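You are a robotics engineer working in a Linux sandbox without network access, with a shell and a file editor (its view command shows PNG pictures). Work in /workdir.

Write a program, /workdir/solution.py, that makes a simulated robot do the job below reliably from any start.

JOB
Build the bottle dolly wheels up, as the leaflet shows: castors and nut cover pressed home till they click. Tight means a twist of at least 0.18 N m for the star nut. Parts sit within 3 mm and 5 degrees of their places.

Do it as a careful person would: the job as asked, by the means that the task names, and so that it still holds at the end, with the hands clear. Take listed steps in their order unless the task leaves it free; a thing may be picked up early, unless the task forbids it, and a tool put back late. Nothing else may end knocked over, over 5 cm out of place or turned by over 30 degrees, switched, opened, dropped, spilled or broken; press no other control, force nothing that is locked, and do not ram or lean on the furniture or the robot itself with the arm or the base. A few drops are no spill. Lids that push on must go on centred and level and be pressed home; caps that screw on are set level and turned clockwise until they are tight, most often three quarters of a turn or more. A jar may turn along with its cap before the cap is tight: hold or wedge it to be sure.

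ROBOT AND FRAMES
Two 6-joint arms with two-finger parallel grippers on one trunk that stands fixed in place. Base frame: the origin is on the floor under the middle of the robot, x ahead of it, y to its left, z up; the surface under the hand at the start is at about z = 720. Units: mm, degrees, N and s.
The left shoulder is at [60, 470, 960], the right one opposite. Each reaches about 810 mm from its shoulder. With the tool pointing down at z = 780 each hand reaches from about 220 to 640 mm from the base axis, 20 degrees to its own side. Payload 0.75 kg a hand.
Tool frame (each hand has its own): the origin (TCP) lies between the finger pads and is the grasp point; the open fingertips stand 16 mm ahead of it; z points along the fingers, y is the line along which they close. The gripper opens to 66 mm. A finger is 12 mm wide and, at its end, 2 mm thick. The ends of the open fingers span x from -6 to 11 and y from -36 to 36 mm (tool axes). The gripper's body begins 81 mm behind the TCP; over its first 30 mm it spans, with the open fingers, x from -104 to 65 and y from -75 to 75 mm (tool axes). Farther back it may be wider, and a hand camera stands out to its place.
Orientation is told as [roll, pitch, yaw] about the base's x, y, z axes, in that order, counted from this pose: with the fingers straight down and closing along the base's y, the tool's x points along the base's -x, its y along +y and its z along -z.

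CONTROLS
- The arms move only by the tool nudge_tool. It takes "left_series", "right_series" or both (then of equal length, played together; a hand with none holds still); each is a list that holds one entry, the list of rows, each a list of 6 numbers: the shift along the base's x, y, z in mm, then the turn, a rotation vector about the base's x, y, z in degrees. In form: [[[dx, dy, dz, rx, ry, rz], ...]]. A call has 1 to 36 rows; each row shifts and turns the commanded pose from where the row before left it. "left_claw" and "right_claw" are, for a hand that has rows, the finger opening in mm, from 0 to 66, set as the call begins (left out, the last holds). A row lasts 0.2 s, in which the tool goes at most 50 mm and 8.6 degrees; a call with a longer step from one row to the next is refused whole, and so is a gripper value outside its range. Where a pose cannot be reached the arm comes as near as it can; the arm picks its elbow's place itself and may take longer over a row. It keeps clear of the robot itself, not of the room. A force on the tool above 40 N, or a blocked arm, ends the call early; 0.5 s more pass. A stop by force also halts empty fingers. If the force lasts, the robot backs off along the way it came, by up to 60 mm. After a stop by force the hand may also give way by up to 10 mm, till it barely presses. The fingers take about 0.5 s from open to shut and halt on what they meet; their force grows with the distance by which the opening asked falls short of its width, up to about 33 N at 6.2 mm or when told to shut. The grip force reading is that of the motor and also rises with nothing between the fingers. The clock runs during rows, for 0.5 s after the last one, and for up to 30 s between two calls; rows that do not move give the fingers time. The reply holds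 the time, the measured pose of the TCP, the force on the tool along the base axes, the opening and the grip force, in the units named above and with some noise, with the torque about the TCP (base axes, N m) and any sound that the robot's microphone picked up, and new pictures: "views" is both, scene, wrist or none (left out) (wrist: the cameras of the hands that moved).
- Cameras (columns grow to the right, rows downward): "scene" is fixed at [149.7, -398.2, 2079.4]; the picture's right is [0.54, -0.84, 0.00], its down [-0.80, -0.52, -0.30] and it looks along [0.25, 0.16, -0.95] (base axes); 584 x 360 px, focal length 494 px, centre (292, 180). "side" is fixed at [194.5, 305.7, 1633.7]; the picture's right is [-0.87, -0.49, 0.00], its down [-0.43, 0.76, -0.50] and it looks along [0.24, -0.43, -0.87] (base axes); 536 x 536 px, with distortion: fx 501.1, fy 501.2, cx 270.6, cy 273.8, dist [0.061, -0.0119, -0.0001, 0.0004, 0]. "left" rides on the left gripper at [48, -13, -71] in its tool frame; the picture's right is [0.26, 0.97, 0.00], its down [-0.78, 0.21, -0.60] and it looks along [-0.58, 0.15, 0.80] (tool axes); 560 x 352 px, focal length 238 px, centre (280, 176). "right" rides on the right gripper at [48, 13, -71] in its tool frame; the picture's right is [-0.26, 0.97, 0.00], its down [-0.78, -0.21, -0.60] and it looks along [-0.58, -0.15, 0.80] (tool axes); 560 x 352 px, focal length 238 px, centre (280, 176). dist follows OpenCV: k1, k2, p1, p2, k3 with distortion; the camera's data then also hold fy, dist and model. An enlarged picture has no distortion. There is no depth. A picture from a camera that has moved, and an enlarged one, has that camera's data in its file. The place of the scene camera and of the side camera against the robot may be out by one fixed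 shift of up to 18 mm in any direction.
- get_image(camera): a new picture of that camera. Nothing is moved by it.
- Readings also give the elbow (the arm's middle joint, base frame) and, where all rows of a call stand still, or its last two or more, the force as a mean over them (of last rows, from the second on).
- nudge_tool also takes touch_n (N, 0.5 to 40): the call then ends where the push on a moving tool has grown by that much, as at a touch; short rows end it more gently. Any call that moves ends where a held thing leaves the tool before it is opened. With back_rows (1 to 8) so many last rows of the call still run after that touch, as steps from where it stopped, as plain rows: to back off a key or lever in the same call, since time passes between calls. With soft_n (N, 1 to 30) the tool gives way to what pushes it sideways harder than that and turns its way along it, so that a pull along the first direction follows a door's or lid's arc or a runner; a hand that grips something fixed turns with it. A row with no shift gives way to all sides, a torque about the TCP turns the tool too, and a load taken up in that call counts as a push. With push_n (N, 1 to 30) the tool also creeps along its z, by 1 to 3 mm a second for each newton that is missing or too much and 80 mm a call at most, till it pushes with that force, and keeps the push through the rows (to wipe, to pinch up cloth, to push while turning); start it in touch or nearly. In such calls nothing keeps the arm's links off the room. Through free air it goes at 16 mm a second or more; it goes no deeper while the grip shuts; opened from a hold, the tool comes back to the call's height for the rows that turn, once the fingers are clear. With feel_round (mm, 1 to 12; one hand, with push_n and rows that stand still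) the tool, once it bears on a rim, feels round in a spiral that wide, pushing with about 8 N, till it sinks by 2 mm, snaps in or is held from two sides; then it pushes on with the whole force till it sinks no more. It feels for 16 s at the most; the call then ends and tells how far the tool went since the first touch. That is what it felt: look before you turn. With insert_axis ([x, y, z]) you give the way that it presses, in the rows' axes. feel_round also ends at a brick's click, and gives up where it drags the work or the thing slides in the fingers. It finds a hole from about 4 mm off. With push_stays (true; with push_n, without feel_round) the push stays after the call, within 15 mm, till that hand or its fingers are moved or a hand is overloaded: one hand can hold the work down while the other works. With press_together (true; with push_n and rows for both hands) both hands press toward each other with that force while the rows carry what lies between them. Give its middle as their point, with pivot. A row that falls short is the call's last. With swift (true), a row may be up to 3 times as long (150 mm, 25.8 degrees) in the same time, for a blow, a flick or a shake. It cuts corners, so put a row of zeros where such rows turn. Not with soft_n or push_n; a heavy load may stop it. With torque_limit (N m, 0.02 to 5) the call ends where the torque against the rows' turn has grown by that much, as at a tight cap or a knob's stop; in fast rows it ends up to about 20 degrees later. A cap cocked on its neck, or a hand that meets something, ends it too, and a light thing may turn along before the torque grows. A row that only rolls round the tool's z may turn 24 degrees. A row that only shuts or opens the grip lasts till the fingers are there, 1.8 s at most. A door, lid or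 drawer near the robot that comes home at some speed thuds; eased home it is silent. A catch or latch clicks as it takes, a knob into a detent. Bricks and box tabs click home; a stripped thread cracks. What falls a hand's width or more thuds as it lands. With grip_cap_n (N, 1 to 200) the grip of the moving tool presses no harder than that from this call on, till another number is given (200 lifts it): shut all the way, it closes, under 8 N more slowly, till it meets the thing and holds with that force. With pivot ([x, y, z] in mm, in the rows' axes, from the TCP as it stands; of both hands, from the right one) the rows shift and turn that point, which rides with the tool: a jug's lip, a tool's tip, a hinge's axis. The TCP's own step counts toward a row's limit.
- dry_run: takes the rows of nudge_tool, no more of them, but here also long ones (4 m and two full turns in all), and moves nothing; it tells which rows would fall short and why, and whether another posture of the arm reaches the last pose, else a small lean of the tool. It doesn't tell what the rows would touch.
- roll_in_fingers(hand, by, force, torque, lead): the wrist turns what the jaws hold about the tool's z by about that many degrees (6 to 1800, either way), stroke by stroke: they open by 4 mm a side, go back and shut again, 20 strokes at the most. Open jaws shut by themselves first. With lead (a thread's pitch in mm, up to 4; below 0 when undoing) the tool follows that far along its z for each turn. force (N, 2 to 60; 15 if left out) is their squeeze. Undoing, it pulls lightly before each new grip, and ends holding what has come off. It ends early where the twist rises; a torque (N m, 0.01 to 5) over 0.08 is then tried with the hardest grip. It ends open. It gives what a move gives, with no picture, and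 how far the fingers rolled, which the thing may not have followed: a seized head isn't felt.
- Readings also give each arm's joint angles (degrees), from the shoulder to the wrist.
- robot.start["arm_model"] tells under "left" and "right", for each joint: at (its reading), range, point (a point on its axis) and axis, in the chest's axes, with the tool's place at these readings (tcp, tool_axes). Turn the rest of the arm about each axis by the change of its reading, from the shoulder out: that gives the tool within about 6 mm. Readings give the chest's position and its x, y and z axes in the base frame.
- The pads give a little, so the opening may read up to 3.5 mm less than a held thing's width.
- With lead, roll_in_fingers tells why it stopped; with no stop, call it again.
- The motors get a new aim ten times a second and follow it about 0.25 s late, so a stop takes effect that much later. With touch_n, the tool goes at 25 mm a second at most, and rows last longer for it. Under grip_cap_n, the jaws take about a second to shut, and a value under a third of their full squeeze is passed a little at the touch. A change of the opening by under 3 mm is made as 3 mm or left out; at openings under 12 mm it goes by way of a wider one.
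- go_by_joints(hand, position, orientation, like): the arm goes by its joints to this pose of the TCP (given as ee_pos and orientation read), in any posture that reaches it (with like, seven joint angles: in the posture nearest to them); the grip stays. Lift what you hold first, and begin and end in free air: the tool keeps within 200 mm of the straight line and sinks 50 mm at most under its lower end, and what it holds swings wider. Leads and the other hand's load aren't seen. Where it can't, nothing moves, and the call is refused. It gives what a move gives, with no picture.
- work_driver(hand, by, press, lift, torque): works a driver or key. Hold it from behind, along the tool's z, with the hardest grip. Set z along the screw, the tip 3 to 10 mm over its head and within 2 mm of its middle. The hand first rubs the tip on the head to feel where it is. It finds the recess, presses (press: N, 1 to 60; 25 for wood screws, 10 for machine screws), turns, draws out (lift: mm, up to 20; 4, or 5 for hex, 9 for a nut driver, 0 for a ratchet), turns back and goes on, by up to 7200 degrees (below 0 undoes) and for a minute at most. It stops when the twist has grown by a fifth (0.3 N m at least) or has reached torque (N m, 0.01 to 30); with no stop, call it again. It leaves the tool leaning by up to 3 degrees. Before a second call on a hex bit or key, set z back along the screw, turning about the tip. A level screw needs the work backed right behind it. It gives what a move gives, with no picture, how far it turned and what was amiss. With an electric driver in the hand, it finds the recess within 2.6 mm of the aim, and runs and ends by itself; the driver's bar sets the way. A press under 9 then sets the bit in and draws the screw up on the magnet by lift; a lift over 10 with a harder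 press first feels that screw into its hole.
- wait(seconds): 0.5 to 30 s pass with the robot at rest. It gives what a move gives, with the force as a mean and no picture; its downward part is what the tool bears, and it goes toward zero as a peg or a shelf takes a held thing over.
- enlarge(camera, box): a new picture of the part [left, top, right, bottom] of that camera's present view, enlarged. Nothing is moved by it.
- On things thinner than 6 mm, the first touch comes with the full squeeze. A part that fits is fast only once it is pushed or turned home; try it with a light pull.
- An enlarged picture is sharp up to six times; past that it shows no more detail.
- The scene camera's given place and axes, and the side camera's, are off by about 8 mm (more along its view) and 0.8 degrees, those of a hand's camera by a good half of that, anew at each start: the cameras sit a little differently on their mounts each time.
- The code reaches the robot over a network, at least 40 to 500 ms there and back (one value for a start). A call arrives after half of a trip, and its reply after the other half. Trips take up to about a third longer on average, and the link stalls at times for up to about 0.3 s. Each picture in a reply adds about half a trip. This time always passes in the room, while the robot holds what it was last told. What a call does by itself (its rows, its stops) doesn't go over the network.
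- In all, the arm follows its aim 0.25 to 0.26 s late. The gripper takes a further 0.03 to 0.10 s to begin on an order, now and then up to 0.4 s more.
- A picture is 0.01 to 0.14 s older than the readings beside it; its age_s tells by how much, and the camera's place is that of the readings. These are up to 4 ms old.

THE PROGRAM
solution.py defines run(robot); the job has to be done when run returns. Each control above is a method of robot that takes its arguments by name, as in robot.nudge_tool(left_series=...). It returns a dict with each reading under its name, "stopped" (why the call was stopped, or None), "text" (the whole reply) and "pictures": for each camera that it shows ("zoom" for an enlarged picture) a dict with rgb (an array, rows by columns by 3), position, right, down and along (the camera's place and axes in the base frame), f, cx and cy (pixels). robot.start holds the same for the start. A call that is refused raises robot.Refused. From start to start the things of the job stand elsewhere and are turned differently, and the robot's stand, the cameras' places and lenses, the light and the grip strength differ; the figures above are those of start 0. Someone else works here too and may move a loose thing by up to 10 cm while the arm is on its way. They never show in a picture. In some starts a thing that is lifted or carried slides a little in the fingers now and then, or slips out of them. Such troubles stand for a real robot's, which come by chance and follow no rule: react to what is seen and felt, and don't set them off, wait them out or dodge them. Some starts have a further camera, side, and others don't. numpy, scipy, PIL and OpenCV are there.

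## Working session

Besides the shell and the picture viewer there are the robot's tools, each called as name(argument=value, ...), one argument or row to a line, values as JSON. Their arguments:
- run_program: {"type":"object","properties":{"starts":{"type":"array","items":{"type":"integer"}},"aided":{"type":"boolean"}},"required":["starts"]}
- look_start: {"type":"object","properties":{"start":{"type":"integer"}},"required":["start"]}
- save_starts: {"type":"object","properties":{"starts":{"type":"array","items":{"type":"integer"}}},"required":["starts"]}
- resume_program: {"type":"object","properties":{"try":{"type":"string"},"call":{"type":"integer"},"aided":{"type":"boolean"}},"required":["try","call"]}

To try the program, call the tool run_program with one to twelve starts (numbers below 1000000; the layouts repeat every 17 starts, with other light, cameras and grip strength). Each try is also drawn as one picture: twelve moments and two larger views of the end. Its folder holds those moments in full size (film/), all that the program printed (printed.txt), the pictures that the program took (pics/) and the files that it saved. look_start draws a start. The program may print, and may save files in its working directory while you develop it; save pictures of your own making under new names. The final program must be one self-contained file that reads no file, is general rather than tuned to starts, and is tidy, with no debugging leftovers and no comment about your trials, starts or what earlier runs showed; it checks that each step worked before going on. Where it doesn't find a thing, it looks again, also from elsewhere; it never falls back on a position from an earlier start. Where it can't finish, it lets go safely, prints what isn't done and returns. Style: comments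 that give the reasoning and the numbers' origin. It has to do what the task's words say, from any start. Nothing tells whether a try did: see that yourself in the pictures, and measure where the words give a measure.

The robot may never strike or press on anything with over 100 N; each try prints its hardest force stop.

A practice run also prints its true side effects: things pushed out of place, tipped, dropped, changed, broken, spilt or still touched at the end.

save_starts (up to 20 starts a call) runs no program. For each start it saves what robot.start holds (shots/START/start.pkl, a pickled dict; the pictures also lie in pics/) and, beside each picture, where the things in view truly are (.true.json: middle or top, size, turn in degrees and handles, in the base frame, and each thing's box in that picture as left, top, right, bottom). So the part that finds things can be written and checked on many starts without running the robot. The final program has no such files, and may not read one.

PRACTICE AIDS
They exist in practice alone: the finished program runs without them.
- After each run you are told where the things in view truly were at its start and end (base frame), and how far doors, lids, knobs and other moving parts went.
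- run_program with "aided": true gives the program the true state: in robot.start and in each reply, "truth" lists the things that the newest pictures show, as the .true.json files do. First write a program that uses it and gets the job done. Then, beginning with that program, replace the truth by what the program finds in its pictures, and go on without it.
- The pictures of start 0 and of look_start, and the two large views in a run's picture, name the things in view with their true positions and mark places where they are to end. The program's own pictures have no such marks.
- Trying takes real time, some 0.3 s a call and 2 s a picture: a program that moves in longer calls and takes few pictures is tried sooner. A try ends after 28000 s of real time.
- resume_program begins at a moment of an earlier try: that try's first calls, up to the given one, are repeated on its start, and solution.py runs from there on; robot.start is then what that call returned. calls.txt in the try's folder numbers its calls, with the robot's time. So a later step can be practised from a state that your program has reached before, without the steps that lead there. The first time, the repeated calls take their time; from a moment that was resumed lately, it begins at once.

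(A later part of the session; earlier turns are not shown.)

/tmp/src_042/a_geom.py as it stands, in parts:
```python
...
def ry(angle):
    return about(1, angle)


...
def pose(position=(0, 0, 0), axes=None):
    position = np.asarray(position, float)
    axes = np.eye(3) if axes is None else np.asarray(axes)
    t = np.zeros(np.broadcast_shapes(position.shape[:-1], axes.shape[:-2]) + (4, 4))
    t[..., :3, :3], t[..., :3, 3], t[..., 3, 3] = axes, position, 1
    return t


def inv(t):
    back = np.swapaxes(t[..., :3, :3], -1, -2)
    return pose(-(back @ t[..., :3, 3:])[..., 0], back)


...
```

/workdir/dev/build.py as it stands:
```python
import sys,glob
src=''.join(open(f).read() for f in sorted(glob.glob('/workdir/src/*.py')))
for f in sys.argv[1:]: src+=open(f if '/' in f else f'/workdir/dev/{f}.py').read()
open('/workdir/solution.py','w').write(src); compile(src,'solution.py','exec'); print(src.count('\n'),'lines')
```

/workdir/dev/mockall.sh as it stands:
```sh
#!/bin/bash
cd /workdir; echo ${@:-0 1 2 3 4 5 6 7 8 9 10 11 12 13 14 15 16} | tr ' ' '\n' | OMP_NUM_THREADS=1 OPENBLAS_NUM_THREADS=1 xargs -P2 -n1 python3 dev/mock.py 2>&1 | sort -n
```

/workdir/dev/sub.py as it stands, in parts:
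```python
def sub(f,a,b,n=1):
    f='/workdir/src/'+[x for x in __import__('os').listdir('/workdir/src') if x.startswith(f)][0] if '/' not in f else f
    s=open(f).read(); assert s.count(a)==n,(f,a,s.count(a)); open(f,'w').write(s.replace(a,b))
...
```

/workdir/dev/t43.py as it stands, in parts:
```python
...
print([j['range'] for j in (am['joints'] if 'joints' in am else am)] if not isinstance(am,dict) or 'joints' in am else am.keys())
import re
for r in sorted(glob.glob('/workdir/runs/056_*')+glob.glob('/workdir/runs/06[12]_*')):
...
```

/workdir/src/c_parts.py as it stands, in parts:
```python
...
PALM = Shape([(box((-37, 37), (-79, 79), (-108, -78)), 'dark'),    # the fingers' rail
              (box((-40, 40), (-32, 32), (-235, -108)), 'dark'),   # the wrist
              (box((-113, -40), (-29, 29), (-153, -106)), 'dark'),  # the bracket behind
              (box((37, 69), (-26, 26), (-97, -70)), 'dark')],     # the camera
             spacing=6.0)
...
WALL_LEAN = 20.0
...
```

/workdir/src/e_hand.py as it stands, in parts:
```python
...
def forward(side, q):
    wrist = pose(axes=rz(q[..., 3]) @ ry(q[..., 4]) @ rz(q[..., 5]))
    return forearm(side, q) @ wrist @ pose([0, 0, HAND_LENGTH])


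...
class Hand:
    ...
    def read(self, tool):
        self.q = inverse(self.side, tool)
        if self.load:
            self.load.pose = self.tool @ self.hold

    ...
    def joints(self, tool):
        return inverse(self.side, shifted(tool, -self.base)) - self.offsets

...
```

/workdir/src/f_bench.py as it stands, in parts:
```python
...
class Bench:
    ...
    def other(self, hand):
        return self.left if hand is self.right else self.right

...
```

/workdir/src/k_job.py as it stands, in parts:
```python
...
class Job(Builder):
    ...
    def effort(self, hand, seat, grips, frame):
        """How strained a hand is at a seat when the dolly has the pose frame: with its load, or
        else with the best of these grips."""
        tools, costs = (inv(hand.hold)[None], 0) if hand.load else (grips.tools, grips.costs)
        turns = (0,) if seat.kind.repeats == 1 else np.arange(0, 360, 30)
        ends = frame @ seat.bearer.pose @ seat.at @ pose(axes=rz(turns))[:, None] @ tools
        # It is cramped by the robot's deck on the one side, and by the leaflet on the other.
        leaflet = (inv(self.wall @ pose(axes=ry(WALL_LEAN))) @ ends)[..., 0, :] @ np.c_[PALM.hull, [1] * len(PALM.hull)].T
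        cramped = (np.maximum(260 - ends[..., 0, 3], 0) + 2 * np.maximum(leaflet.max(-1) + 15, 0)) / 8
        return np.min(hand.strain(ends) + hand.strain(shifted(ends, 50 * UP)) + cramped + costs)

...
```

```bash
cd /workdir && python3 dev/t43.py 2>&1 | cut -c1-200; grep -n "ROBOT_DECK\|PALM" src/*.py | cut -c1-220
```

```text
dict_keys(['at', 'range', 'point', 'axis', 'slides', 'tcp', 'tool_axes'])
154 610 r True [ 258. -100.  782.] q [  62.   30.  104.   -1.   46. -148.] aim46 [ 33. 106.] gap [26. 10. -8.] F [ 3. 20.]
154 644 r True [261.  61. 781.] q [ 69.  56.  52.   1.  72. -69.] aim46 [61. 55.] gap [ 28.   6. -11.] F [ 9. 21. 25.]
156 692 l True [256.  55. 782.] q [-64.  37.  91.   2.  52. 156.] aim46 [40. 94.] gap [30.  7. -9.] F [ 2. 21. 27.]
156 775 l True [262.  58. 782.] q [-63.  37.  91.   2.  52. 157.] aim46 [41. 93.] gap [30. 12. -5.] F [ 2. 19. 24. 28.]
157 553 r True [ 257. -112.  784.] q [  62.   26.  111.   -3.   39. -157.] aim46 [ 30. 113.] gap [19. 12. -6.] F [ 2. 13. 25.]
157 757 l True [268.  88. 782.] q [-62.  29. 106.   3.  39. 161.] aim46 [ 33. 108.] gap [28. 10. -9.] F [ 3. 13. 22. 29.]
158 572 r True [294.  -7. 785.] q [  62.   45.   74.    2.   61. -100.] aim46 [49. 76.] gap [55. 39.  9.] F [ 6. 21.]
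160 531 r True [269. -13. 781.] q [ 66.  43.  80.  -2.  55. -93.] aim46 [47. 82.] gap [32. 19.  2.] F [ 5. 21. 28.]
160 662 r True [293.  48. 781.] q [ 66.  56.  53.  -2.  67. -63.] aim46 [60. 56.] gap [35. 21.  4.] F [ 8. 22.]
161 579 r True [256.  78. 782.] q [ 70.  61.  43.   0.  76. -76.] aim46 [66. 46.] gap [ 25.   5. -15.] F [ 8. 21. 26.]
161 609 r True [255. -90. 781.] q [  63.   31.  102.    1.   46. -155.] aim46 [ 34. 105.] gap [23. 11. -9.] F [ 1. 19. 24.]
165 557 r True [ 259. -185.  782.] q [  56.   19.  126.   -5.   31. -165.] aim46 [ 22. 127.] gap [19. 10. -2.] F [ 1.  5. 21.]
165 607 r True [261.  16. 785.] q [ 67.  46.  72.   0.  62. -71.] aim46 [50. 75.] gap [29.  9. -9.] F [ 8. 20.]
166 716 l True [269.  45. 784.] q [-65.  38.  88.   2.  54. 159.] aim46 [42. 90.] gap [30.  9. -8.] F [ 2. 19. 27.]
167 643 r True [272.  34. 782.] q [ 67.  51.  63.  -0.  67. -97.] aim46 [55. 66.] gap [39. 27. -3.] F [ 8. 21. 28.]
167 785 r True [268.  61. 783.] q [ 68.  57.  51.  -1.  73. -84.] aim46 [61. 54.] gap [ 36.  15. -10.] F [ 6. 21. 24.]
167 842 r True [262.  62. 782.] q [ 69.  56.  53.  -0.  72. -85.] aim46 [61. 55.] gap [ 35.  12. -11.] F [ 8. 22.]
169 665 r True [ 323. -115.  784.] q [  53.   33.   98.    2.   47. -137.] aim46 [ 36. 100.] gap [58. 42. 23.] F [ 2. 17. 23.]
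169 787 r False [387.  35. 784.] q [ 57.  68.  27.   2.  81. -61.] aim46 [73. 31.] gap [60. 60. 60.] F [ 4.  4. -2.]
172 612 r True [ 271. -109.  780.] q [  59.   29.  105.    2.   43. -159.] aim46 [ 32. 108.] gap [32. 14. -0.] F [ 3. 14. 24.]
172 667 r True [269.  76. 779.] q [ 66.  59.  47.   9.  70. -69.] aim46 [63. 50.] gap [40. 15. -2.] F [ 7. 22.]
173 597 l True [259.  51. 781.] q [-65.  38.  90.   4.  53. 156.] aim46 [41. 92.] gap [ 27.   4. -11.] F [ 6. 23.]
174 615 r True [ 267. -101.  784.] q [  61.   30.  103.    1.   47. -158.] aim46 [ 33. 105.] gap [31. 16. -4.] F [ 3. 19. 27.]
174 709 l True [251.  61. 782.] q [-65.  34.  96.  -2.  51. 147.] aim46 [38. 98.] gap [15. 11. -9.] F [ 3. 15. 27.]
176 582 r True [ 261. -176.  782.] q [  56.   21.  123.   -3.   31. -165.] aim46 [ 23. 125.] gap [24. 11. -2.] F [ 3. 14. 23.]
176 719 l True [261.  24. 784.] q [-62.  41.  83.  -6.  57. 162.] aim46 [44. 85.] gap [42. 20.  7.] F [ 4. 19.]
179 551 r True [319. -29. 782.] q [ 60.  44.  76.   0.  57. -99.] aim46 [48. 79.] gap [60. 35. 10.] F [ 7. 21. 26.]
181 582 r True [308. -14. 781.] q [  62.   46.   73.    2.   60. -101.] aim46 [50. 76.] gap [59. 37.  6.] F [ 9. 21. 25. 36.]
182 639 r True [ 259. -192.  782.] q [  55.   18.  127.   -4.   30. -165.] aim46 [ 21. 129.] gap [21. 10. -1.] F [ 0. 20. 22.]
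182 794 l True [254.  -1. 780.] q [-68.  46.  75.   2.  58. 154.] aim46 [50. 78.] gap [ 20.  -2. -24.] F [ 4. 21. 27.]
183 543 r True [ 266. -134.  782.] q [  58.   25.  114.   -1.   36. -159.] aim46 [ 28. 116.] gap [28. 13. -3.] F [ 2. 19. 27.]
183 652 l True [257.  46. 781.] q [-65.  38.  89.   2.  52. 158.] aim46 [42. 91.] gap [ 29.   5. -12.] F [ 3. 17.]
186 587 r True [ 324. -114.  784.] q [  54.   33.   97.    2.   48. -133.] aim46 [37. 99.] gap [59. 43. 23.] F [ 2. 17. 24. 27.]
171 566 r True [266.  64. 779.] q [ 70.  58.  49.  -1.  74. -66.] aim46 [63. 52.] gap [ 25.   3. -17.] F [10. 21.]
171 705 l False [261.  60. 784.] q [-68.  35.  94.   8.  50. 150.] aim46 [39. 96.] gap [ 11.   3. -20.] F [ 2.  9. 10. 10. 12. 11. 12.]
171 734 l True [268.  53. 785.] q [-67.  37.  91.   8.  52. 151.] aim46 [41. 93.] gap [ 19.   3. -19.] F [ 3. 12. 22.]
175 565 r True [297.  -9. 780.] q [ 63.  46.  73.  -1.  61. -98.] aim46 [50. 76.] gap [52. 31.  1.] F [ 7. 20.]
177 548 r True [278.  -3. 782.] q [ 65.  45.  76.  -2.  56. -89.] aim46 [49. 79.] gap [33. 22. -1.] F [ 5. 19. 25.]
177 647 r True [ 306. -128.  782.] q [  54.   31.  103.   -2.   44. -157.] aim46 [ 34. 105.] gap [52. 38. 22.] F [ 2. 15. 24. 29.]
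178 575 r True [266. -96. 781.] q [  60.   31.  102.   -0.   46. -158.] aim46 [ 34. 105.] gap [30. 11.  0.] F [ 4. 19.]
178 609 r True [259.  67. 780.] q [ 68.  58.  49.   1.  72. -79.] aim46 [62. 52.] gap [ 35.  12. -11.] F [11. 21.]
184 598 r True [268.  43. 783.] q [ 67.  52.  60.  -0.  68. -94.] aim46 [56. 63.] gap [37. 22. -3.] F [ 8. 22. 29.]
184 646 r True [295. -95. 782.] q [  58.   33.   98.   -1.   50. -160.] aim46 [ 37. 100.] gap [36. 30. 23.] F [ 2. 17. 25.]
190 711 l True [261.  45. 783.] q [-65.  37.  90.   2.  53. 155.] aim46 [41. 92.] gap [27.  7. -9.] F [ 5. 20. 21.]
190 912 l True [265.  47. 781.] q [-65.  38.  90.   4.  53. 155.] aim46 [41. 92.] gap [ 26.   3. -12.] F [ 6. 20. 27. 28.]
191 539 r True [ 264. -112.  782.] q [  61.   27.  110.   -2.   39. -161.] aim46 [ 30. 112.] gap [24. 11. -7.] F [ 3. 18.]
191 721 l True [280.  91. 784.] q [-60.  30. 103.  -1.  44. 167.] aim46 [ 34. 105.] gap [33. 15. -1.] F [ 1. 12. 26. 31.]
196 830 r True [323. -30. 783.] q [  59.   44.   76.    1.   57. -102.] aim46 [48. 79.] gap [60. 38. 13.] F [ 5. 20. 27.]
199 633 r False [ 261. -197.  782.] q [  56.   18.  128.   -5.   30. -166.] aim46 [ 21. 130.] gap [15.  8. -1.] F [ 3.  9. 22. 21. 22. 22. 22.]
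199 675 r True [ 270. -186.  783.] q [  56.   19.  125.   -5.   31. -165.] aim46 [ 22. 127.] gap [22. 10. -2.] F [ 1.  3. 17. 26. 32.]
199 750 l False [255.   0. 783.] q [-70.  44.  78.   2.  57. 151.] aim46 [47. 81.] gap [  7.   1. -25.] F [6. 8. 8. 8. 8. 8. 9.]
199 797 l True [272.   6. 789.] q [-67.  46.  72.  -1.  66. 162.] aim46 [50. 74.] gap [ 27.   9. -11.] F [ 6. 22. 26.]
203 689 r True [313. -88. 783.] q [  56.   36.   93.    1.   50. -123.] aim46 [39. 95.] gap [58. 40. 18.] F [ 6. 18.]
src/c_parts.py:132:PALM = Shape([(box((-37, 37), (-79, 79), (-108, -78)), 'dark'),    # the fingers' rail
src/c_parts.py:140:ROBOT_DECK = Shape([(box((-260, 188), (-610, 610), (780, 836)), 'dark')]
src/e_hand.py:271:        return [(PALM, self.tool_at(q)), (FOREARM, shifted(forearm(self.side, q + self.offsets), self.base))]
src/f_bench.py:67:        fixed = [(ROBOT_DECK, pose())] + ([] if self.wall is None else [(WALL, self.wall)])
src/g_look.py:36:        return Picture(data, self.scene, hands + [(ROBOT_DECK, pose())])
src/g_look.py:43:                + farther.fingers() + farther.body(farther.q) + [(ROBOT_DECK, pose())]
src/i_handle.py:100:        body = np.vstack([place(at, thinned(shape.skin, 150)) for shape, at in hand.fingers(pose(), grips.opening) + [(PALM, pose())]])
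src/i_handle.py:102:        inside = [((points > solid.min(0)) & (points < solid.max(0))).all(2) for solid in ROBOT_DECK.corners]
src/i_handle.py:118:            if room <= 1 or self.gap(hand.fingers(tools[k], grips.opening) + [(PALM, tools[k])], obstacles, 2) <= 1:
src/i_handle.py:216:        deck = [self.gap([(hand.load.shape, hand.tool_at(q) @ hand.hold)], [(ROBOT_DECK, pose())], 12) for q in ends]
src/i_handle.py:233:        holding = giver.fingers(aloft @ inv(giver.hold)) + [(PALM, aloft @ inv(giver.hold))]
src/i_handle.py:234:        rooms = np.array([self.gap(taker.fingers(tool, grips.opening) + taker.fingers(tool, grips.girth) + [(PALM, tool)],
src/k_job.py:96:        leaflet = (inv(self.wall @ pose(axes=ry(WALL_LEAN))) @ ends)[..., 0, :] @ np.c_[PALM.hull, [1] * len(PALM.hull)].T
```

```bash
cd /workdir && cat dev/mock.py | head -120
```

```text
# ideal-world smoke test of the planning: python3 dev/mock.py RUN CK
exec(open('/workdir/dev/off.py').read())
import traceback
class Ref(Exception): pass
class Mock:
    Refused=Ref
    def __init__(s,b): s.b=b; s.n=0; s.rows=0; s.start={}
    def nudge_tool(s,**kw):
        side='left' if 'left_series' in kw else 'right'; h=getattr(s.b,side); rows=np.array(kw[side+'_series'][0])
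        assert np.isfinite(rows).all() and len(rows)<=36 and np.linalg.norm(rows[:,:3],axis=1).max()<=50 and np.linalg.norm(rows[:,3:],axis=1).max()<=8.6,rows
        s.n+=1; s.rows+=len(rows); _S['n']+=1
        if not hasattr(h,'cmd'): h.cmd=forward(side,h.aim)
        for r in rows: h.cmd=moved(h.cmd,r,np.zeros(3))
        a=inverse(side,h.cmd); q=a+sag(a); q=a+sag(q); t=forward(side,q)
        w=kw.get(side+'_claw',h.width)
        if w==0: w=s.girth
        return {side+'_ee_pos':t[:3,3]-h.bias,side+'_orientation':Rotation.from_matrix(t[:3,:3]@DOWN_AXES).as_euler('xyz',degrees=True),side+'_grip_width':w,side+'_wrist_force':[0,0,0],side+'_moment':[0,0,0]}
def mock(b):
    m=Mock(b); b.robot=b.left.robot=b.right.robot=m
    for h in(b.left,b.right): h.clicked=False; h.bias=np.zeros(3)
    for t in b.things: t.source=t.pose; t.failed=[]; t.stray=False
    for s in b.seats: s.give=0
    b.threaded=False
    return m
PLAY[:]=1e-3
_fo=Hand.follow
def fo(self,*a,**k):
    _fo(self,*a,**k); self.cmd=forward(self.side,self.aim)
Hand.follow=fo
_co=Handler.close_on
def co(self,hand,thing,grips,grip): self.robot.girth=grips.girth; return _co(self,hand,thing,grips,grip)
Handler.close_on=co
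Lookout.locate=lambda *a,**k:True
Lookout.locate_neighbours=lambda *a:None
Handler.measure_hold=lambda *a:True
Builder.track=lambda *a:Sighting(pose(),1,1,1,1)
Surveyor.calibrate=lambda *a:None
Job.take_stock=lambda *a:None
Builder.survey=lambda self,hand:self.view(hand,self.dolly.centre,230)
def bo(self,hand,seat,grip):
    hand.press([self.target(seat,hand.tool@inv(grip))@grip],0); hand.clicked=True
Job.bear_on=bo
def tw(self,hand,seat,span,push):
    self.tw=getattr(self,'tw',0)+1
    hand.press([turned(hand.tool,-a*UP,self.target(seat)[:3,3]) for a in np.linspace(0,span,30)],0); hand.hold=inv(hand.tool)@self.target(seat,hand.load.pose); hand.load.pose=hand.tool@hand.hold; self.let_go(hand,25); return self.tw>3
Job.twist=tw
def _persist1(self,step,*a):
    for k in range(5):
        try: return step(*a)
        except Setback:
            if k==4: raise
_pe=_persist1
checkpoint=lambda *a:None
EV=[]
def L(*a):
    if a[0] in('SETBACK','STEP') or a[0]=='>' and a[1] in('swing_dolly','bring_nearer','hand_over','move','drag'): EV.append(' '.join(map(str,a)).replace('STEP add ','').replace('> ',''))
def world(lay):
    seed,lay=divmod(lay,100)
    d=rundir(('040' if lay in(1,12,13,14,15,16) else '039')+'_start%d'%(34+lay))
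    n=max(int(f.split('_')[-1][:-4]) for f in glob.glob(d+'/ck_*.pkl'))
    b=loadck(os.path.basename(d),n); b.left.calibrated=b.right.calibrated=True; b.first_x=b.dolly.source[0,3]
    for t in b.all(NUT): t.pose=pose([*t.centre[:2]-[4*(t.tilt>90),0],724])
    if seed:
        g=np.random.default_rng(seed*100+lay); W=turned(pose([*g.uniform(-10,10,2),0]),[0,0,g.uniform(-1.5,1.5)],[400,0,0]); b.wall=W@b.wall
        for t in b.things:
            t.pose=W@t.pose
            if t.kind is CASTOR and t.tilt>30: t.pose=moved(t.pose,np.r_[g.uniform(-2,2,2),0,0,0,g.uniform(-4,4)],t.shape.centre)
            if t.kind is HUB: t.pose=t.pose@pose(axes=rz(g.uniform(0,72)))
    return b,mock(b)
def play(b): [b.persist(b.add,kind,k+1) for kind,count in PARTS.items() for k in range(count)]
def short(ev):
    out=[]
    for e in ev:
        e=re.sub(r' \d+s cpu \d+s','',e).replace('SETBACK the ','!').replace(' hand finds no grip on the',' nogrip').replace('castor ','c').replace('arm ','a').replace('clamp plate 1','P').replace('star nut 1','N').replace('nut cover 1','C').replace('hand_over right','HO').replace('swing_dolly','sw').replace('bring_nearer left','BN')
        if not(e.startswith('!') and e in out[-3:]): out.append(e)
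    return ' '.join(out)[:400]
if __name__=='__main__' and not globals().get('LIB'):
    for lay in map(int,sys.argv[1:]):
        b,m=world(lay); EV.clear(); t0=time.time(); err=''
        try: play(b)
        except Exception as e: err='FAIL '+repr(e)+' '+'>'.join(f.name for f in traceback.extract_tb(e.__traceback__) if f.name not in('g','_persist','persist','add','play','<module>','_enter'))
        print(lay,m.n,'calls %.0fs:'%(time.time()-t0),short(EV),err,flush=True)
```

```bash
cd /workdir && sed -n 125,145p src/c_parts.py && sed -e 's/if not clk or min(gaps)<25: print.*/own=forward(hand.side,q); P=place(own,PALM.hull); g2=np.hypot(np.maximum(P[:,0]-188,0),np.maximum(P[:,2]-836,0)).min(); fx=min(place(w,s.hull)[:,0].min() for s,w in hand.fingers(own,27)); OUT.append((gaps[0],r[-3:],n,hand.side[0],clk,own[:3,3].round().tolist(),round(g2),round(P[:,0].min()),round(fx),np.round(gaps).tolist(),np.round(F).tolist()))/' -e 's/^import re/import re; OUT=[]/' dev/t43.py > dev/t44.py && echo 'for o in sorted(OUT)[:26]: print(*o[1:])' >> dev/t44.py && python3 dev/t44.py | cut -c1-170
```

```text
# The gripper in its tool frame, from the task's figures and from pictures of it. A finger is a
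# wedge whose inner face, at y = 0, leans outward behind the pad.
FINGER_CORNERS = np.vstack([box((-6, 6), (0, 2), (16,)), box((-11, 12), (0, 9), (-2,)),
                            box((-22, 25), (3, 24), (-40,)), box((-28, 33), (4, 27), (-52, -66)),
                            box((-24, 28), (4, 27), (-80,))])
FINGERS = [Shape([(FINGER_CORNERS * [1, side, 1], 'dark')], spacing=2.5) for side in (1, -1)]
PALM = Shape([(box((-37, 37), (-79, 79), (-108, -78)), 'dark'),    # the fingers' rail
              (box((-40, 40), (-32, 32), (-235, -108)), 'dark'),   # the wrist
              (box((-113, -40), (-29, 29), (-153, -106)), 'dark'),  # the bracket behind
              (box((37, 69), (-26, 26), (-97, -70)), 'dark')],     # the camera
             spacing=6.0)
FOREARM = Shape([(box((-40, 40), (-40, 40), (-330, 30)), 'dark')], spacing=10.0)
# The deck that the arms stand on reaches out over the table's edge. The size of their feet and
# columns is that which dry runs keep clear.
ROBOT_DECK = Shape([(box((-260, 188), (-610, 610), (780, 836)), 'dark')]
                   + [(box((60 - half, 60 + half), (y - half, y + half), (836, top)), 'dark')
                      for y in (-470, 470) for half, top in ((106, 912), (72, 975))], spacing=60.0)
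# The leaflet is an A3 card that leans back by 27 degrees; a somewhat steeper wall stands for it.
WALL_LEAN = 20.0
WALL = Shape([(box((0, 200), (-330, 330), (-100, 330)) @ ry(WALL_LEAN).T, 'white')], spacing=60.0)
dict_keys(['at', 'range', 'point', 'axis', 'slides', 'tcp', 'tool_axes'])
199 750 l False [242.0, -4.0, 778.0] 17 134 192 [7.0, 1.0, -25.0] [6.0, 8.0, 8.0, 8.0, 8.0, 8.0, 9.0]
171 705 l False [252.0, 53.0, 782.0] 13 134 197 [11.0, 3.0, -20.0] [2.0, 9.0, 10.0, 10.0, 12.0, 11.0, 12.0]
199 633 r False [253.0, -198.0, 780.0] 16 143 200 [15.0, 8.0, -1.0] [3.0, 9.0, 22.0, 21.0, 22.0, 22.0, 22.0]
174 709 l True [245.0, 64.0, 782.0] 25 136 201 [15.0, 11.0, -9.0] [3.0, 15.0, 27.0]
157 553 r True [256.0, -115.0, 784.0] 22 143 204 [19.0, 12.0, -6.0] [2.0, 13.0, 25.0]
171 734 l True [259.0, 47.0, 782.0] 14 142 205 [19.0, 3.0, -19.0] [3.0, 12.0, 22.0]
165 557 r True [258.0, -190.0, 780.0] 16 147 204 [19.0, 10.0, -2.0] [1.0, 5.0, 21.0]
182 794 l True [256.0, -10.0, 774.0] 14 148 205 [20.0, -2.0, -24.0] [4.0, 21.0, 27.0]
182 639 r True [260.0, -199.0, 780.0] 17 147 207 [21.0, 10.0, -1.0] [0.0, 20.0, 22.0]
199 675 r True [262.0, -187.0, 781.0] 17 149 208 [22.0, 10.0, -2.0] [1.0, 3.0, 17.0, 26.0, 32.0]
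161 609 r True [256.0, -90.0, 781.0] 24 148 209 [23.0, 11.0, -9.0] [1.0, 19.0, 24.0]
191 539 r True [261.0, -114.0, 782.0] 22 151 209 [24.0, 11.0, -7.0] [3.0, 18.0]
176 582 r True [266.0, -174.0, 781.0] 19 153 214 [24.0, 11.0, -2.0] [3.0, 14.0, 23.0]
171 566 r True [259.0, 64.0, 779.0] 21 158 211 [25.0, 3.0, -17.0] [10.0, 21.0]
161 579 r True [257.0, 78.0, 781.0] 23 148 212 [25.0, 5.0, -15.0] [8.0, 21.0, 26.0]
190 912 l True [266.0, 50.0, 778.0] 15 156 215 [26.0, 3.0, -12.0] [6.0, 20.0, 27.0, 28.0]
154 610 r True [257.0, -102.0, 781.0] 22 144 212 [26.0, 10.0, -8.0] [3.0, 20.0]
199 797 l True [259.0, 2.0, 783.0] 27 166 212 [27.0, 9.0, -11.0] [6.0, 22.0, 26.0]
173 597 l True [267.0, 51.0, 779.0] 17 158 216 [27.0, 4.0, -11.0] [6.0, 23.0]
190 711 l True [262.0, 49.0, 780.0] 20 155 213 [27.0, 7.0, -9.0] [5.0, 20.0, 21.0]
157 757 l True [267.0, 92.0, 783.0] 21 155 213 [28.0, 10.0, -9.0] [3.0, 13.0, 22.0, 29.0]
154 644 r True [261.0, 58.0, 781.0] 24 159 214 [28.0, 6.0, -11.0] [9.0, 21.0, 25.0]
183 543 r True [272.0, -137.0, 783.0] 23 156 221 [28.0, 13.0, -3.0] [2.0, 19.0, 27.0]
183 652 l True [266.0, 41.0, 779.0] 19 159 215 [29.0, 5.0, -12.0] [3.0, 17.0]
165 607 r True [263.0, 10.0, 782.0] 25 160 215 [29.0, 9.0, -9.0] [8.0, 20.0]
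156 692 l True [267.0, 54.0, 780.0] 20 159 218 [30.0, 7.0, -9.0] [2.0, 21.0, 27.0]
```

```bash
cd /workdir && cp -r src /tmp/src_062 && (time dev/mockall.sh > /tmp/mock_base.txt) 2>&1 | grep real; cut -c1-200 /tmp/mock_base.txt
```

```text
real	5m18.750s
0 336 calls 37s: a1 sw a2 sw a3 sw a4 sw !left nogrip arm BN move left a5 P N C c1 c2 sw c3 sw HO c4 sw HO c5 
1 278 calls 32s: a1 a2 a3 a4 a5 P N C c1 sw c2 c3 HO c4 move right sw HO c5 
2 277 calls 39s: a1 a2 a3 a4 a5 P N C c1 c2 sw c3 HO c4 move right sw HO c5 
3 309 calls 45s: a1 a2 a3 a4 a5 P N C c1 HO c2 sw HO c3 sw HO c4 sw sw HO c5 
4 288 calls 36s: a1 a2 a3 a4 a5 P N C c1 c2 HO c3 sw HO c4 move right sw HO c5 
5 264 calls 32s: a1 a2 sw a3 a4 a5 P N C c1 c2 sw c3 sw c4 HO c5 
6 300 calls 31s: a1 a2 sw a3 a4 !left nogrip arm BN move left a5 P N C c1 sw c2 c3 HO c4 move right sw HO c5 
7 264 calls 33s: a1 a2 a3 a4 a5 P N C c1 c2 sw c3 sw c4 sw HO c5 
8 254 calls 28s: a1 a2 a3 a4 a5 P N C c1 sw c2 c3 sw c4 sw c5 
9 300 calls 36s: a1 !left nogrip arm BN move left a2 sw !left nogrip arm BN move left a3 !left nogrip arm BN move left a4 a5 P N C c1 c2 c3 sw c4 sw HO c5 
10 359 calls 37s: a1 sw a2 sw a3 sw !left nogrip arm BN move left a4 sw !left nogrip arm BN move left a5 P N C c1 c2 sw HO c3 sw HO c4 sw HO c5 
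11 279 calls 31s: a1 a2 a3 a4 !left nogrip arm BN move left a5 P N C c1 c2 sw c3 sw c4 move right HO c5 
12 298 calls 32s: a1 a2 a3 a4 !left nogrip arm BN move left a5 P N C c1 c2 sw c3 sw HO c4 sw sw HO c5 
13 304 calls 40s: a1 a2 a3 a4 a5 P N !right nogrip nut cover drag right nut cover C c1 sw c2 HO c3 sw HO c4 sw sw HO c5 
14 254 calls 30s: a1 a2 a3 a4 a5 P N C c1 c2 sw c3 sw c4 sw c5 
15 320 calls 36s: move right a1 sw a2 sw a3 sw a4 sw !left nogrip arm BN move left a5 P N C c1 c2 c3 c4 sw HO c5 
16 331 calls 42s: a1 sw a2 sw a3 sw a4 sw !left nogrip arm BN move left a5 P N C c1 c2 c3 sw HO c4 move right sw HO c5 
```

```bash
cd /workdir && cat dev/sub.py && python3 - <<'E'
exec(open('/workdir/dev/sub.py').read())
sub('k','''        # It is cramped by the robot's deck on the one side, and by the leaflet on the other.
        leaflet = (inv(self.wall @ pose(axes=ry(WALL_LEAN))) @ ends)[..., 0, :] @ np.c_[PALM.hull, [1] * len(PALM.hull)].T
        cramped = (np.maximum(260 - ends[..., 0, 3], 0) + 2 * np.maximum(leaflet.max(-1) + 15, 0)) / 8
''','''        # It is cramped by the leaflet on the one side and by the deck on the other. The robot takes no
        # aim that by its own reckoning comes near the deck, so a hand cannot press there.
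        leaflet = (inv(self.wall @ pose(axes=ry(WALL_LEAN))) @ ends)[..., 0, :] @ np.c_[PALM.hull, [1] * len(PALM.hull)].T
        ahead = forward(hand.side, hand.joints(ends))[..., 0, 3]
        cramped = (np.maximum(265 - ahead, 0) + 2 * np.maximum(leaflet.max(-1) + 15, 0)) / 8
''')
E
python3 dev/build.py hooks; dev/mockall.sh > /tmp/mock_new.txt; diff <(sed 's/ [0-9]*s:/:/' /tmp/mock_base.txt) <(sed 's/ [0-9]*s:/:/' /tmp/mock_new.txt) | cut -c1-200
```

```text
def sub(f,a,b,n=1):
    f='/workdir/src/'+[x for x in __import__('os').listdir('/workdir/src') if x.startswith(f)][0] if '/' not in f else f
    s=open(f).read(); assert s.count(a)==n,(f,a,s.count(a)); open(f,'w').write(s.replace(a,b))
def between(f,a,b,new):
    f='/workdir/src/'+[x for x in __import__('os').listdir('/workdir/src') if x.startswith(f)][0] if '/' not in f else f
    s=open(f).read(); i=s.index(a); j=s.index(b,i) if b else len(s); open(f,'w').write(s[:i]+new+s[j:])
2683 lines
2,3c2,3
< 1 278 calls: a1 a2 a3 a4 a5 P N C c1 sw c2 c3 HO c4 move right sw HO c5 
< 2 277 calls: a1 a2 a3 a4 a5 P N C c1 c2 sw c3 HO c4 move right sw HO c5 
---
> 1 288 calls: a1 a2 a3 a4 a5 P N C c1 sw c2 sw c3 HO c4 move right sw HO c5 
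> 2 279 calls: a1 a2 a3 a4 a5 P N C c1 c2 sw c3 HO c4 move right HO sw c5 
```

```bash
cd /workdir; dev/mockall.sh 101 201 301 102 202 302 106 206 112 212 312 412 | cut -c1-200
```

```text
101 287 calls 36s: a1 a2 a3 a4 a5 P N C c1 sw c2 sw c3 HO c4 move right sw HO c5 
102 290 calls 37s: a1 a2 a3 a4 !left nogrip arm BN move left a5 P N C c1 c2 sw c3 HO c4 move right sw HO c5 
106 287 calls 34s: a1 a2 sw a3 a4 a5 P N C c1 c2 sw c3 HO c4 move right sw HO c5 
112 308 calls 31s: a1 a2 sw a3 a4 !left nogrip arm BN move left a5 P N C c1 c2 sw c3 sw HO c4 sw sw HO c5 
201 287 calls 34s: a1 a2 a3 a4 a5 P N C c1 sw c2 sw c3 HO c4 move right sw HO c5 
202 273 calls 40s: a1 a2 a3 a4 !left nogrip arm BN move left a5 P N C c1 c2 sw c3 HO c4 move right HO sw !dolly cannot be turned sw sw sw !dolly cannot be turned sw FAIL Setback('the dolly cannot be t
206 300 calls 34s: a1 a2 sw a3 a4 !left nogrip arm BN move left a5 P N C c1 sw c2 c3 HO c4 move right sw HO c5 
212 308 calls 33s: a1 a2 sw a3 a4 !left nogrip arm BN move left a5 P N C c1 c2 sw c3 sw HO c4 sw sw HO c5 
301 287 calls 34s: a1 a2 a3 a4 a5 P N C c1 sw c2 sw c3 HO c4 move right sw HO c5 
302 278 calls 37s: a1 a2 a3 a4 a5 P N C c1 c2 sw c3 HO c4 move right HO sw c5 
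312 298 calls 30s: a1 a2 a3 a4 !left nogrip arm BN move left a5 P N C c1 c2 sw c3 sw HO c4 sw sw HO c5 
412 299 calls 31s: a1 a2 a3 a4 !left nogrip arm BN move left a5 P N C c1 c2 sw c3 sw HO c4 sw sw HO c5 
```

```bash
cd /workdir && cat src/a_geom.py src/b_shape.py; sed -n 1,124p src/c_parts.py
```

```text
import copy
import functools
import itertools
import re

import cv2
import numpy as np
from scipy.optimize import least_squares
from scipy.spatial import ConvexHull, cKDTree
from scipy.spatial.transform import Rotation

# ---------------------------------------------------------------------------------------------
# Geometry. Poses are 4 x 4 matrices, lengths mm, angles degrees.
# ---------------------------------------------------------------------------------------------

UP = np.array([0.0, 0.0, 1.0])
DOWN_AXES = np.diag([-1.0, 1.0, -1.0])  # the tool's axes at orientation [0, 0, 0]


def unit(v):
    v = np.asarray(v, float)
    return v / np.maximum(np.linalg.norm(v, axis=-1, keepdims=True), 1e-12)


def rot(vector):
    return Rotation.from_rotvec(np.asarray(vector, float), degrees=True).as_matrix()


def rotvec(matrix):
    return Rotation.from_matrix(matrix).as_rotvec(degrees=True)


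def about(axis, angle):
    """Rotation about the x, y or z axis (0, 1, 2); the angle may be an array."""
    angle = np.radians(np.asarray(angle, float))
    i, j = (axis + 1) % 3, (axis + 2) % 3
    m = np.zeros(angle.shape + (3, 3))
    m[..., axis, axis] = 1
    m[..., i, i] = m[..., j, j] = np.cos(angle)
    m[..., j, i] = np.sin(angle)
    m[..., i, j] = -np.sin(angle)
    return m


def rx(angle):
    return about(0, angle)


def ry(angle):
    return about(1, angle)


def rz(angle):
    return about(2, angle)


def pose(position=(0, 0, 0), axes=None):
    position = np.asarray(position, float)
    axes = np.eye(3) if axes is None else np.asarray(axes)
    t = np.zeros(np.broadcast_shapes(position.shape[:-1], axes.shape[:-2]) + (4, 4))
    t[..., :3, :3], t[..., :3, 3], t[..., 3, 3] = axes, position, 1
    return t


def inv(t):
    back = np.swapaxes(t[..., :3, :3], -1, -2)
    return pose(-(back @ t[..., :3, 3:])[..., 0], back)


def place(t, points):
    return np.asarray(points, float) @ t[:3, :3].T + t[:3, 3]


def shifted(t, shift):
    return pose(shift) @ t


def turned(t, vector, centre):
    """The pose t, turned by a rotation vector about a point."""
    return pose(centre, rot(vector)) @ pose(-np.asarray(centre, float)) @ t


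def heading(v):
    return np.degrees(np.arctan2(v[..., 1], v[..., 0]))


def wrap(angle, period=360.0):
    return (angle + period / 2) % period - period / 2


def angle_between(a, b):
    return np.degrees(np.arccos(np.clip(np.sum(unit(a) * unit(b), -1), -1, 1)))


def swing(a, b):
    """The smallest rotation vector that takes direction a to direction b."""
    return unit(np.cross(a, b)) * angle_between(a, b)


def nearest_turn(where, like, repeats):
    """A pose turned about its own z, by whole steps of so many to a turn (0: by any amount), to
    come nearest to another."""
    turn = heading((where[:3, :3].T @ like[:3, :3])[:, 0])
    return where @ pose(axes=rz(turn - wrap(turn, 360 / repeats) if repeats else turn))


def circle(radius, centre=(0, 0), start=0.0, end=360.0, step=10.0):
    a = np.radians(np.linspace(start, end, int(np.ceil(abs(end - start) / step)) + 1))
    return np.stack([np.cos(a), np.sin(a)], 1) * radius + centre


def prism(outline, low, high):
    return np.vstack([np.c_[outline, np.full(len(outline), float(z))] for z in (low, high)])


def lathe(profile, centre=(0, 0), step=10.0):
    """Corners of a body of revolution about z from its (radius, height) pairs."""
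    return np.vstack([prism(circle(r, centre, step=step)[:-1], z, z) for r, z in profile])


def box(x, y, z):
    return np.array(list(itertools.product(x, y, z)), float)


# ---------------------------------------------------------------------------------------------
# Shapes: unions of convex solids, with samples along the edges that a picture can show.
# ---------------------------------------------------------------------------------------------

PAINTS = ('yellow', 'blue', 'brown', 'wood', 'dark', 'tyre', 'grey')


class Shape:
    """A part's model. Each solid is (corners, colour); each hole is the (centre, radius, normal)
    of a round rim in one of its faces, or up to 2 mm under it."""

    def __init__(self, solids, holes=(), spacing=1.5, crispness=1.0):
        self.crispness = crispness  # how much better than most shapes' its edges show
        self.corners, self.planes, self.colours, self._sketches = [], [], [], {}
        edges, skin = [], []
        for corners, colour in solids:
            hull = ConvexHull(np.unique(np.round(corners, 6), axis=0))
            self.corners.append(hull.points[hull.vertices])
            self.planes.append(np.unique(np.round(hull.equations, 5), axis=0))
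            self.colours.append(colour)
            edges += self._hull_edges(hull)
            skin.append(self._hull_skin(hull, 2 * spacing))
        for centre, radius, normal in holes:
            normal = np.array(normal, float)
            axes = rot(swing(UP, normal)) if normal[2] > -0.99 else rx(180)
            rim = np.c_[circle(radius), np.zeros(37)] @ axes.T + centre
            edges += [(a, b, normal, normal, True) for a, b in zip(rim, rim[1:])]
        self._sample_edges(edges, spacing)
        self.skin, self.skin_normals = (np.vstack(c) for c in zip(*skin))
        self.skin_colours = np.repeat(self.colours, [len(s[0]) for s in skin])
        outer = self.depth(self.skin + 0.2 * self.skin_normals) < 0
        self.skin, self.skin_normals = self.skin[outer], self.skin_normals[outer]
        self.skin_colours = self.skin_colours[outer]
        every = np.vstack(self.corners)
        self.hull = every[ConvexHull(every).vertices]
        self.centre = (every.min(0) + every.max(0)) / 2
        self.radius = np.linalg.norm(every - self.centre, axis=1).max()

    @staticmethod
    def _hull_edges(hull):
        """Edges as (end, end, normal, normal, sharp). A soft edge shows only as an outline."""
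        found = []
        for face, others in enumerate(hull.neighbors):
            for opposite, other in enumerate(others):
                n1, n2 = hull.equations[face, :3], hull.equations[other, :3]
                if other > face and n1 @ n2 < 0.9999:
                    a, b = hull.points[np.delete(hull.simplices[face], opposite)]
                    found.append((a, b, n1, n2, n1 @ n2 < 0.8))
        return found

    @staticmethod
    def _hull_skin(hull, spacing):
        """Points spread evenly over the surface, with their normals."""
        a, b, c = np.moveaxis(hull.points[hull.simplices], 1, 0)
        area = np.cumsum(np.linalg.norm(np.cross(b - a, c - a), axis=1) / 2)
        k = np.arange(int(area[-1] / spacing ** 2) + 1) + 0.5
        face = np.searchsorted(area, k / len(k) * area[-1])
        u, v = np.sqrt(k * 0.7548776662 % 1)[:, None], (k * 0.5698402910 % 1)[:, None]
        return a[face] * (1 - u) + (b[face] * (1 - v) + c[face] * v) * u, hull.equations[face, :3]

    def _sample_edges(self, edges, spacing):
        a, b, n1, n2, sharp = (np.array(c) for c in zip(*edges))
        length = np.linalg.norm(b - a, axis=1)
        count = np.maximum(1, np.round(length / spacing).astype(int))
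        e = np.repeat(np.arange(len(a)), count)
        part = np.concatenate([(np.arange(n) + 0.5) / n for n in count])[:, None]
        points = a[e] + (b - a)[e] * part
        # Drop what is buried, and seams where two solids are flush: there, material fills half
        # of a small ring round the edge.
        across = np.cross(unit(b - a), n1)[e]
        ring = circle(0.3, start=15, end=345, step=30)
        rim = (n1 == n2).all(1)[e]
        surface = points + n1[e] * (rim * np.clip(self.depth(points), 0, 2))[:, None]
        filled = sum(self.depth(surface + u * n1[e] + v * across) > 0 for u, v in ring)
        keep = (filled < len(ring)) & ~(sharp[e] & (filled == len(ring) // 2) & ~rim)
        e = e[keep]
        self.points, self.surface, self.tangents = points[keep], surface[keep], unit(b - a)[e]
        self.normals, self.sharp = np.stack([n1[e], n2[e]]), sharp[e]
        self.lengths = (length / count)[e]

    def depth(self, points, least=-4.0):
        """How far each point lies inside the shape; below 0, down to least, about how far outside."""
        depth = np.full(len(points), least)
        for corners, planes in zip(self.corners, self.planes):
            near = np.maximum(corners.min(0) - points, points - corners.max(0)).max(1) < -least
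            depth[near] = np.maximum(depth[near], -(points[near] @ planes[:, :3].T + planes[:, 3]).max(1))
        return depth

    def distance(self, points, limit):
        """About how far outside the nearest of the points is, if that is less than limit."""
        points = points[np.linalg.norm(points - self.centre, axis=1) < self.radius + max(limit, 0)]
        for corners, planes in zip(self.corners, self.planes) if len(points) else ():
            near = points[np.maximum(corners.min(0) - points, points - corners.max(0)).max(1) < limit]
            limit = (near @ planes[:, :3].T + planes[:, 3]).max(1).min(initial=limit)
        return limit

    def hides(self, eye, points, swell=-0.15):
        """Whether the shape, grown by swell, lies between the eye and each point."""
        hidden = np.zeros(len(points), bool)
        rays = eye - points
        for corners, planes in zip(self.corners, self.planes):
            middle = corners.mean(0)
            size = np.linalg.norm(corners - middle, axis=1).max() + max(swell, 0)
            off = np.linalg.norm(np.cross(middle - points, unit(rays)), axis=1)
            near = np.flatnonzero(~hidden & (off < size))
            height = points[near] @ planes[:, :3].T + planes[:, 3] - swell
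            slope = rays[near] @ planes[:, :3].T
            cut = -height / np.where(np.abs(slope) < 1e-9, 1e-9, slope)
            enters = np.where(slope < -1e-9, cut, 0).max(1, initial=0)
            leaves = np.where(slope >= -1e-9, cut, 1).min(1, initial=1)
            hidden[near] = enters < leaves
        return hidden

    def visible_edges(self, eye):
        front = np.sum(self.normals * unit(eye - self.points), 2) > 0.02
        seen = np.flatnonzero(np.where(self.sharp, front.any(0), front[0] != front[1]))
        return seen[~self.hides(eye, self.surface[seen])]

    def visible_skin(self, eye):
        seen = np.flatnonzero(np.sum(self.skin_normals * unit(eye - self.skin), 1) > 0.25)
        return seen[~self.hides(eye, self.skin[seen])]

    def sketch(self, eye):
        """A few edge and skin samples that show from about this direction, with the skin samples'
        paints and weights. They are kept, since a search asks for the same directions again."""
        key = tuple(np.round(unit(eye - self.centre) * 6).astype(int))
        if key not in self._sketches:
            eye = self.centre + unit(key) * np.linalg.norm(eye - self.centre)
            edges, skin = self.visible_edges(eye), self.visible_skin(eye)
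            groups = [skin[self.skin_colours[skin] == paint] for paint in PAINTS]
            groups = [thinned(g, min(24, int(2 * len(g) ** 0.5))) for g in groups]
            paints = np.repeat(np.arange(len(PAINTS)), [len(g) for g in groups])
            self._sketches[key] = (thinned(edges, 90), np.concatenate(groups), paints,
                                   np.full(len(paints), 1 / max(len(paints), 1)))
        return self._sketches[key]


def thinned(items, count):
    return items[np.linspace(0, len(items) - 1, min(count, len(items))).astype(int)]


# ---------------------------------------------------------------------------------------------
# The parts, with dimensions measured from close pictures. Each has its origin at the bottom, on
# its axis, and z up as it sits in the finished dolly.
# ---------------------------------------------------------------------------------------------

TABLE = 720.0  # as the task gives it; the calibration measures heights from here
TRAY_FLOOR, BLOCK_TOP = 4.0, 24.0
ARM_RADIUS, SOCKET_X, DOLLY_RADIUS = 88.4, 49.0, 152.4
DECK = 27.0  # the height of the hub's boss and of the mounted arms
STEM, AXLE = 18.0, np.array([10.0, 0.0, 52.0])  # of a castor


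def hub_solids():
    rim, half_slot = 62.0, 15.7
    solids = [lathe([(rim, 0), (rim, 5.2)], step=6), lathe([(16.9, 5.2), (16.9, 26.8)]),
              lathe([(6.5, 26.8), (6.5, 49.4), (5.6, 51)], step=15)]
    corner = np.degrees(np.arcsin(half_slot / rim))
    wedge = np.vstack([circle(rim, start=corner, end=72 - corner, step=6),
                       circle(half_slot / np.sin(np.radians(36)), start=36, end=36)])
    for k in range(5):
        solids += [prism(wedge, 5.2, 26.6) @ rz(72 * k).T,
                   lathe([(3.95, 5.2), (3.95, 23.3), (3.3, 24.6)], (42.2, 0), step=20) @ rz(72 * k).T]
    return [(s, 'grey') for s in solids], []


def arm_solids():
    outline = np.vstack([circle(15.3, (SOCKET_X, 0), -90, 90), [(-64.4, 15.3), (-64.4, -15.3)]])
    return ([(prism(outline, 5.2, DECK), 'blue'), (lathe([(15.3, 0), (15.3, 5.2)], (SOCKET_X, 0)), 'blue')],
            [((-46.2, 0, DECK), 4.5, UP), ((SOCKET_X, 0, DECK - 1.4), 5.6, UP)])


def plate_solids():
    return ([(lathe([(52, 0), (52, 4)], step=6), 'grey'), (lathe([(18.7, 4), (18.7, 15)]), 'grey')],
            [((0, 0, 15), 7.2, UP)])


def nut_solids():
    point = np.array([(0, 0), (14.9, 8.6), (22.3, 2), (22.3, -2), (14.9, -8.6)])
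    solids = [lathe([(23, 0), (23, 2)]), lathe([(6.5, 14.5), (6.5, 21)], step=15)]
    solids += [prism(point, 2, 14.5) @ rz(60 * k).T for k in range(6)]
    return [(s, 'dark') for s in solids], []


def cover_solids():
    return [(lathe([(14, 0), (14, 8.8), (13.8, 9.5), (13.2, 10)]), 'yellow')], []


def castor_solids():
    """The wheel trails towards +x and its axle lies along y."""
    axle = AXLE[::2]
    ear = np.vstack([circle(10.5, (7.8, 49.3), 0, 180, 15), [(-12, 25), (13.6, 25)]])
    tread = [(16.9 + 3.1 * np.cos(a), side * (6 + 3.1 * np.sin(a)))
             for a in np.radians([0, 22, 45, 68, 90]) for side in (1, -1)]
    sideways = [(prism(ear, 11.1, 13.8), 'dark'), (prism(ear, -11.1, -13.8), 'dark'),
                (lathe(tread, axle), 'tyre'), (lathe([(13.5, -9.5), (13.5, 9.5)], axle), 'yellow'),
                (lathe([(3, -14.8), (3, 14.8)], axle, 30), 'steel')]
    solids = [(corners @ rx(90).T, paint) for corners, paint in sideways]
    return solids + [(lathe([(4.3, 0), (5.5, 1.5), (5.5, STEM)], step=20), 'steel'),
                     (lathe([(13, STEM), (13, 23.6)], step=15), 'steel'),
                     (box((-12, 13.6), (-11.1, 11.1), (25, 27.7)), 'dark')], []


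def tray_solids():
    solids = [box((-155.5, 155.5), (-103.5, 103.5), (0, TRAY_FLOOR))]
    for side in (1, -1):
        solids += [box((side * 155.5, side * 153.5), (-103.5, 103.5), (TRAY_FLOOR, 11)),
                   box((-153.5, 153.5), (side * 103.5, side * 101.5), (TRAY_FLOOR, 11))]
    return [(s, 'brown') for s in solids], []


def rack_solids():
    """The tray that also holds the block with the castors' holes."""
    holes = [(34.7, -62), (34.7, 0), (34.7, 62), (106.5, -31), (106.5, 31)]
    return (tray_solids()[0] + [(box((9.4, 134.4), (-97.3, 97.3), (TRAY_FLOOR, BLOCK_TOP)), 'wood')],
            [((x, y, BLOCK_TOP), 6, UP) for x, y in holes])


class Kind:
    """A kind of thing: its model, how often it repeats in a turn about z (0: it is round), and
    its usual and its rare stances, each as groups of (turns, height of what it stands on)."""

    def __init__(self, name, model, spacing, repeats, usual, rare=(), crispness=1.0):
        self.name, self.model, self.repeats = name, model, repeats
        self.shape = Shape(*model, spacing, crispness)
        self.usual, self.rare = ([pose([0, 0, TABLE + floor - (self.shape.hull @ r[2]).min()], r)
                                  for turns, floor in groups for r in turns] for groups in (usual, rare))

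    def nearest_twin(self, where, like):
        """Of the poses that look the same as this one, the one nearest to another."""
        return nearest_turn(where, like, self.repeats)


def yawed(step, leans=(np.eye(3),), span=360):
    return [rz(a) @ lean for a in np.arange(0, span, step) for lean in leans]


LEVEL = [np.eye(3)]
LYING = yawed(15, [ry(tilt) @ rz(roll) for tilt in (70, 90, 110) for roll in range(0, 360, 30)])
HUB = Kind('hub', hub_solids(), 1.5, 5, [(yawed(8, span=72), 0)])
# A loose arm slopes by nearly 3 degrees, since its round end stands on the socket's boss.
ARM = Kind('arm', arm_solids(), 1.5, 1, [(yawed(6, [ry(-2.6)]), 3)],
           [(yawed(6, [rx(90), rx(-90), rx(180)]), 2), (yawed(6), 20), (yawed(6, [ry(12), ry(-14)]), 0)], 1.15)
PLATE = Kind('clamp plate', plate_solids(), 1.5, 0, [(LEVEL, 4)], [(LEVEL, 26), (yawed(30, [rx(12)]), 2)])
NUT = Kind('star nut', nut_solids(), 1.0, 6, [(yawed(12, span=60), 4)],
           [(yawed(12, span=60), 28), (yawed(30, [rx(158), rx(90)]), 2)])
COVER = Kind('nut cover', cover_solids(), 1.0, 0, [(LEVEL, 4)], [(LEVEL, 28), (yawed(20, [rx(90)], 180), 2)])
CASTOR = Kind('castor', castor_solids(), 1.0, 1, [(yawed(15), 6), (LYING, 2)], [(LYING, BLOCK_TOP)], 1.12)
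WHEEL, FORK = (Shape([solid for solid in CASTOR.model[0] if solid[1] in paints], spacing=1.0)
               for paints in (('tyre', 'yellow'), ('dark',)))
TRAY = Kind('arm tray', tray_solids(), 4.0, 2, [(yawed(4, span=180), 0)])
RACK = Kind('castor tray', rack_solids(), 4.0, 1, [(yawed(4), 0)], crispness=0.9)


def assembly(members):
    """The kind of thing that (kind, pose) pairs make together. With all its arms on, only a castor
    tells one of them from the next, which is too little for a fit to go by."""
    solids = [(place(at, corners), paint) for kind, at in members for corners, paint in kind.model[0]]
    holes = [(place(at, centre), radius, at[:3, :3] @ normal)
             for kind, at in members for centre, radius, normal in kind.model[1]]
    repeats = 5 if sum(kind is ARM for kind, _ in members) == 5 else 1
    return Kind('dolly', (solids, holes), 2.0, repeats, [(yawed(3), 0)])
```

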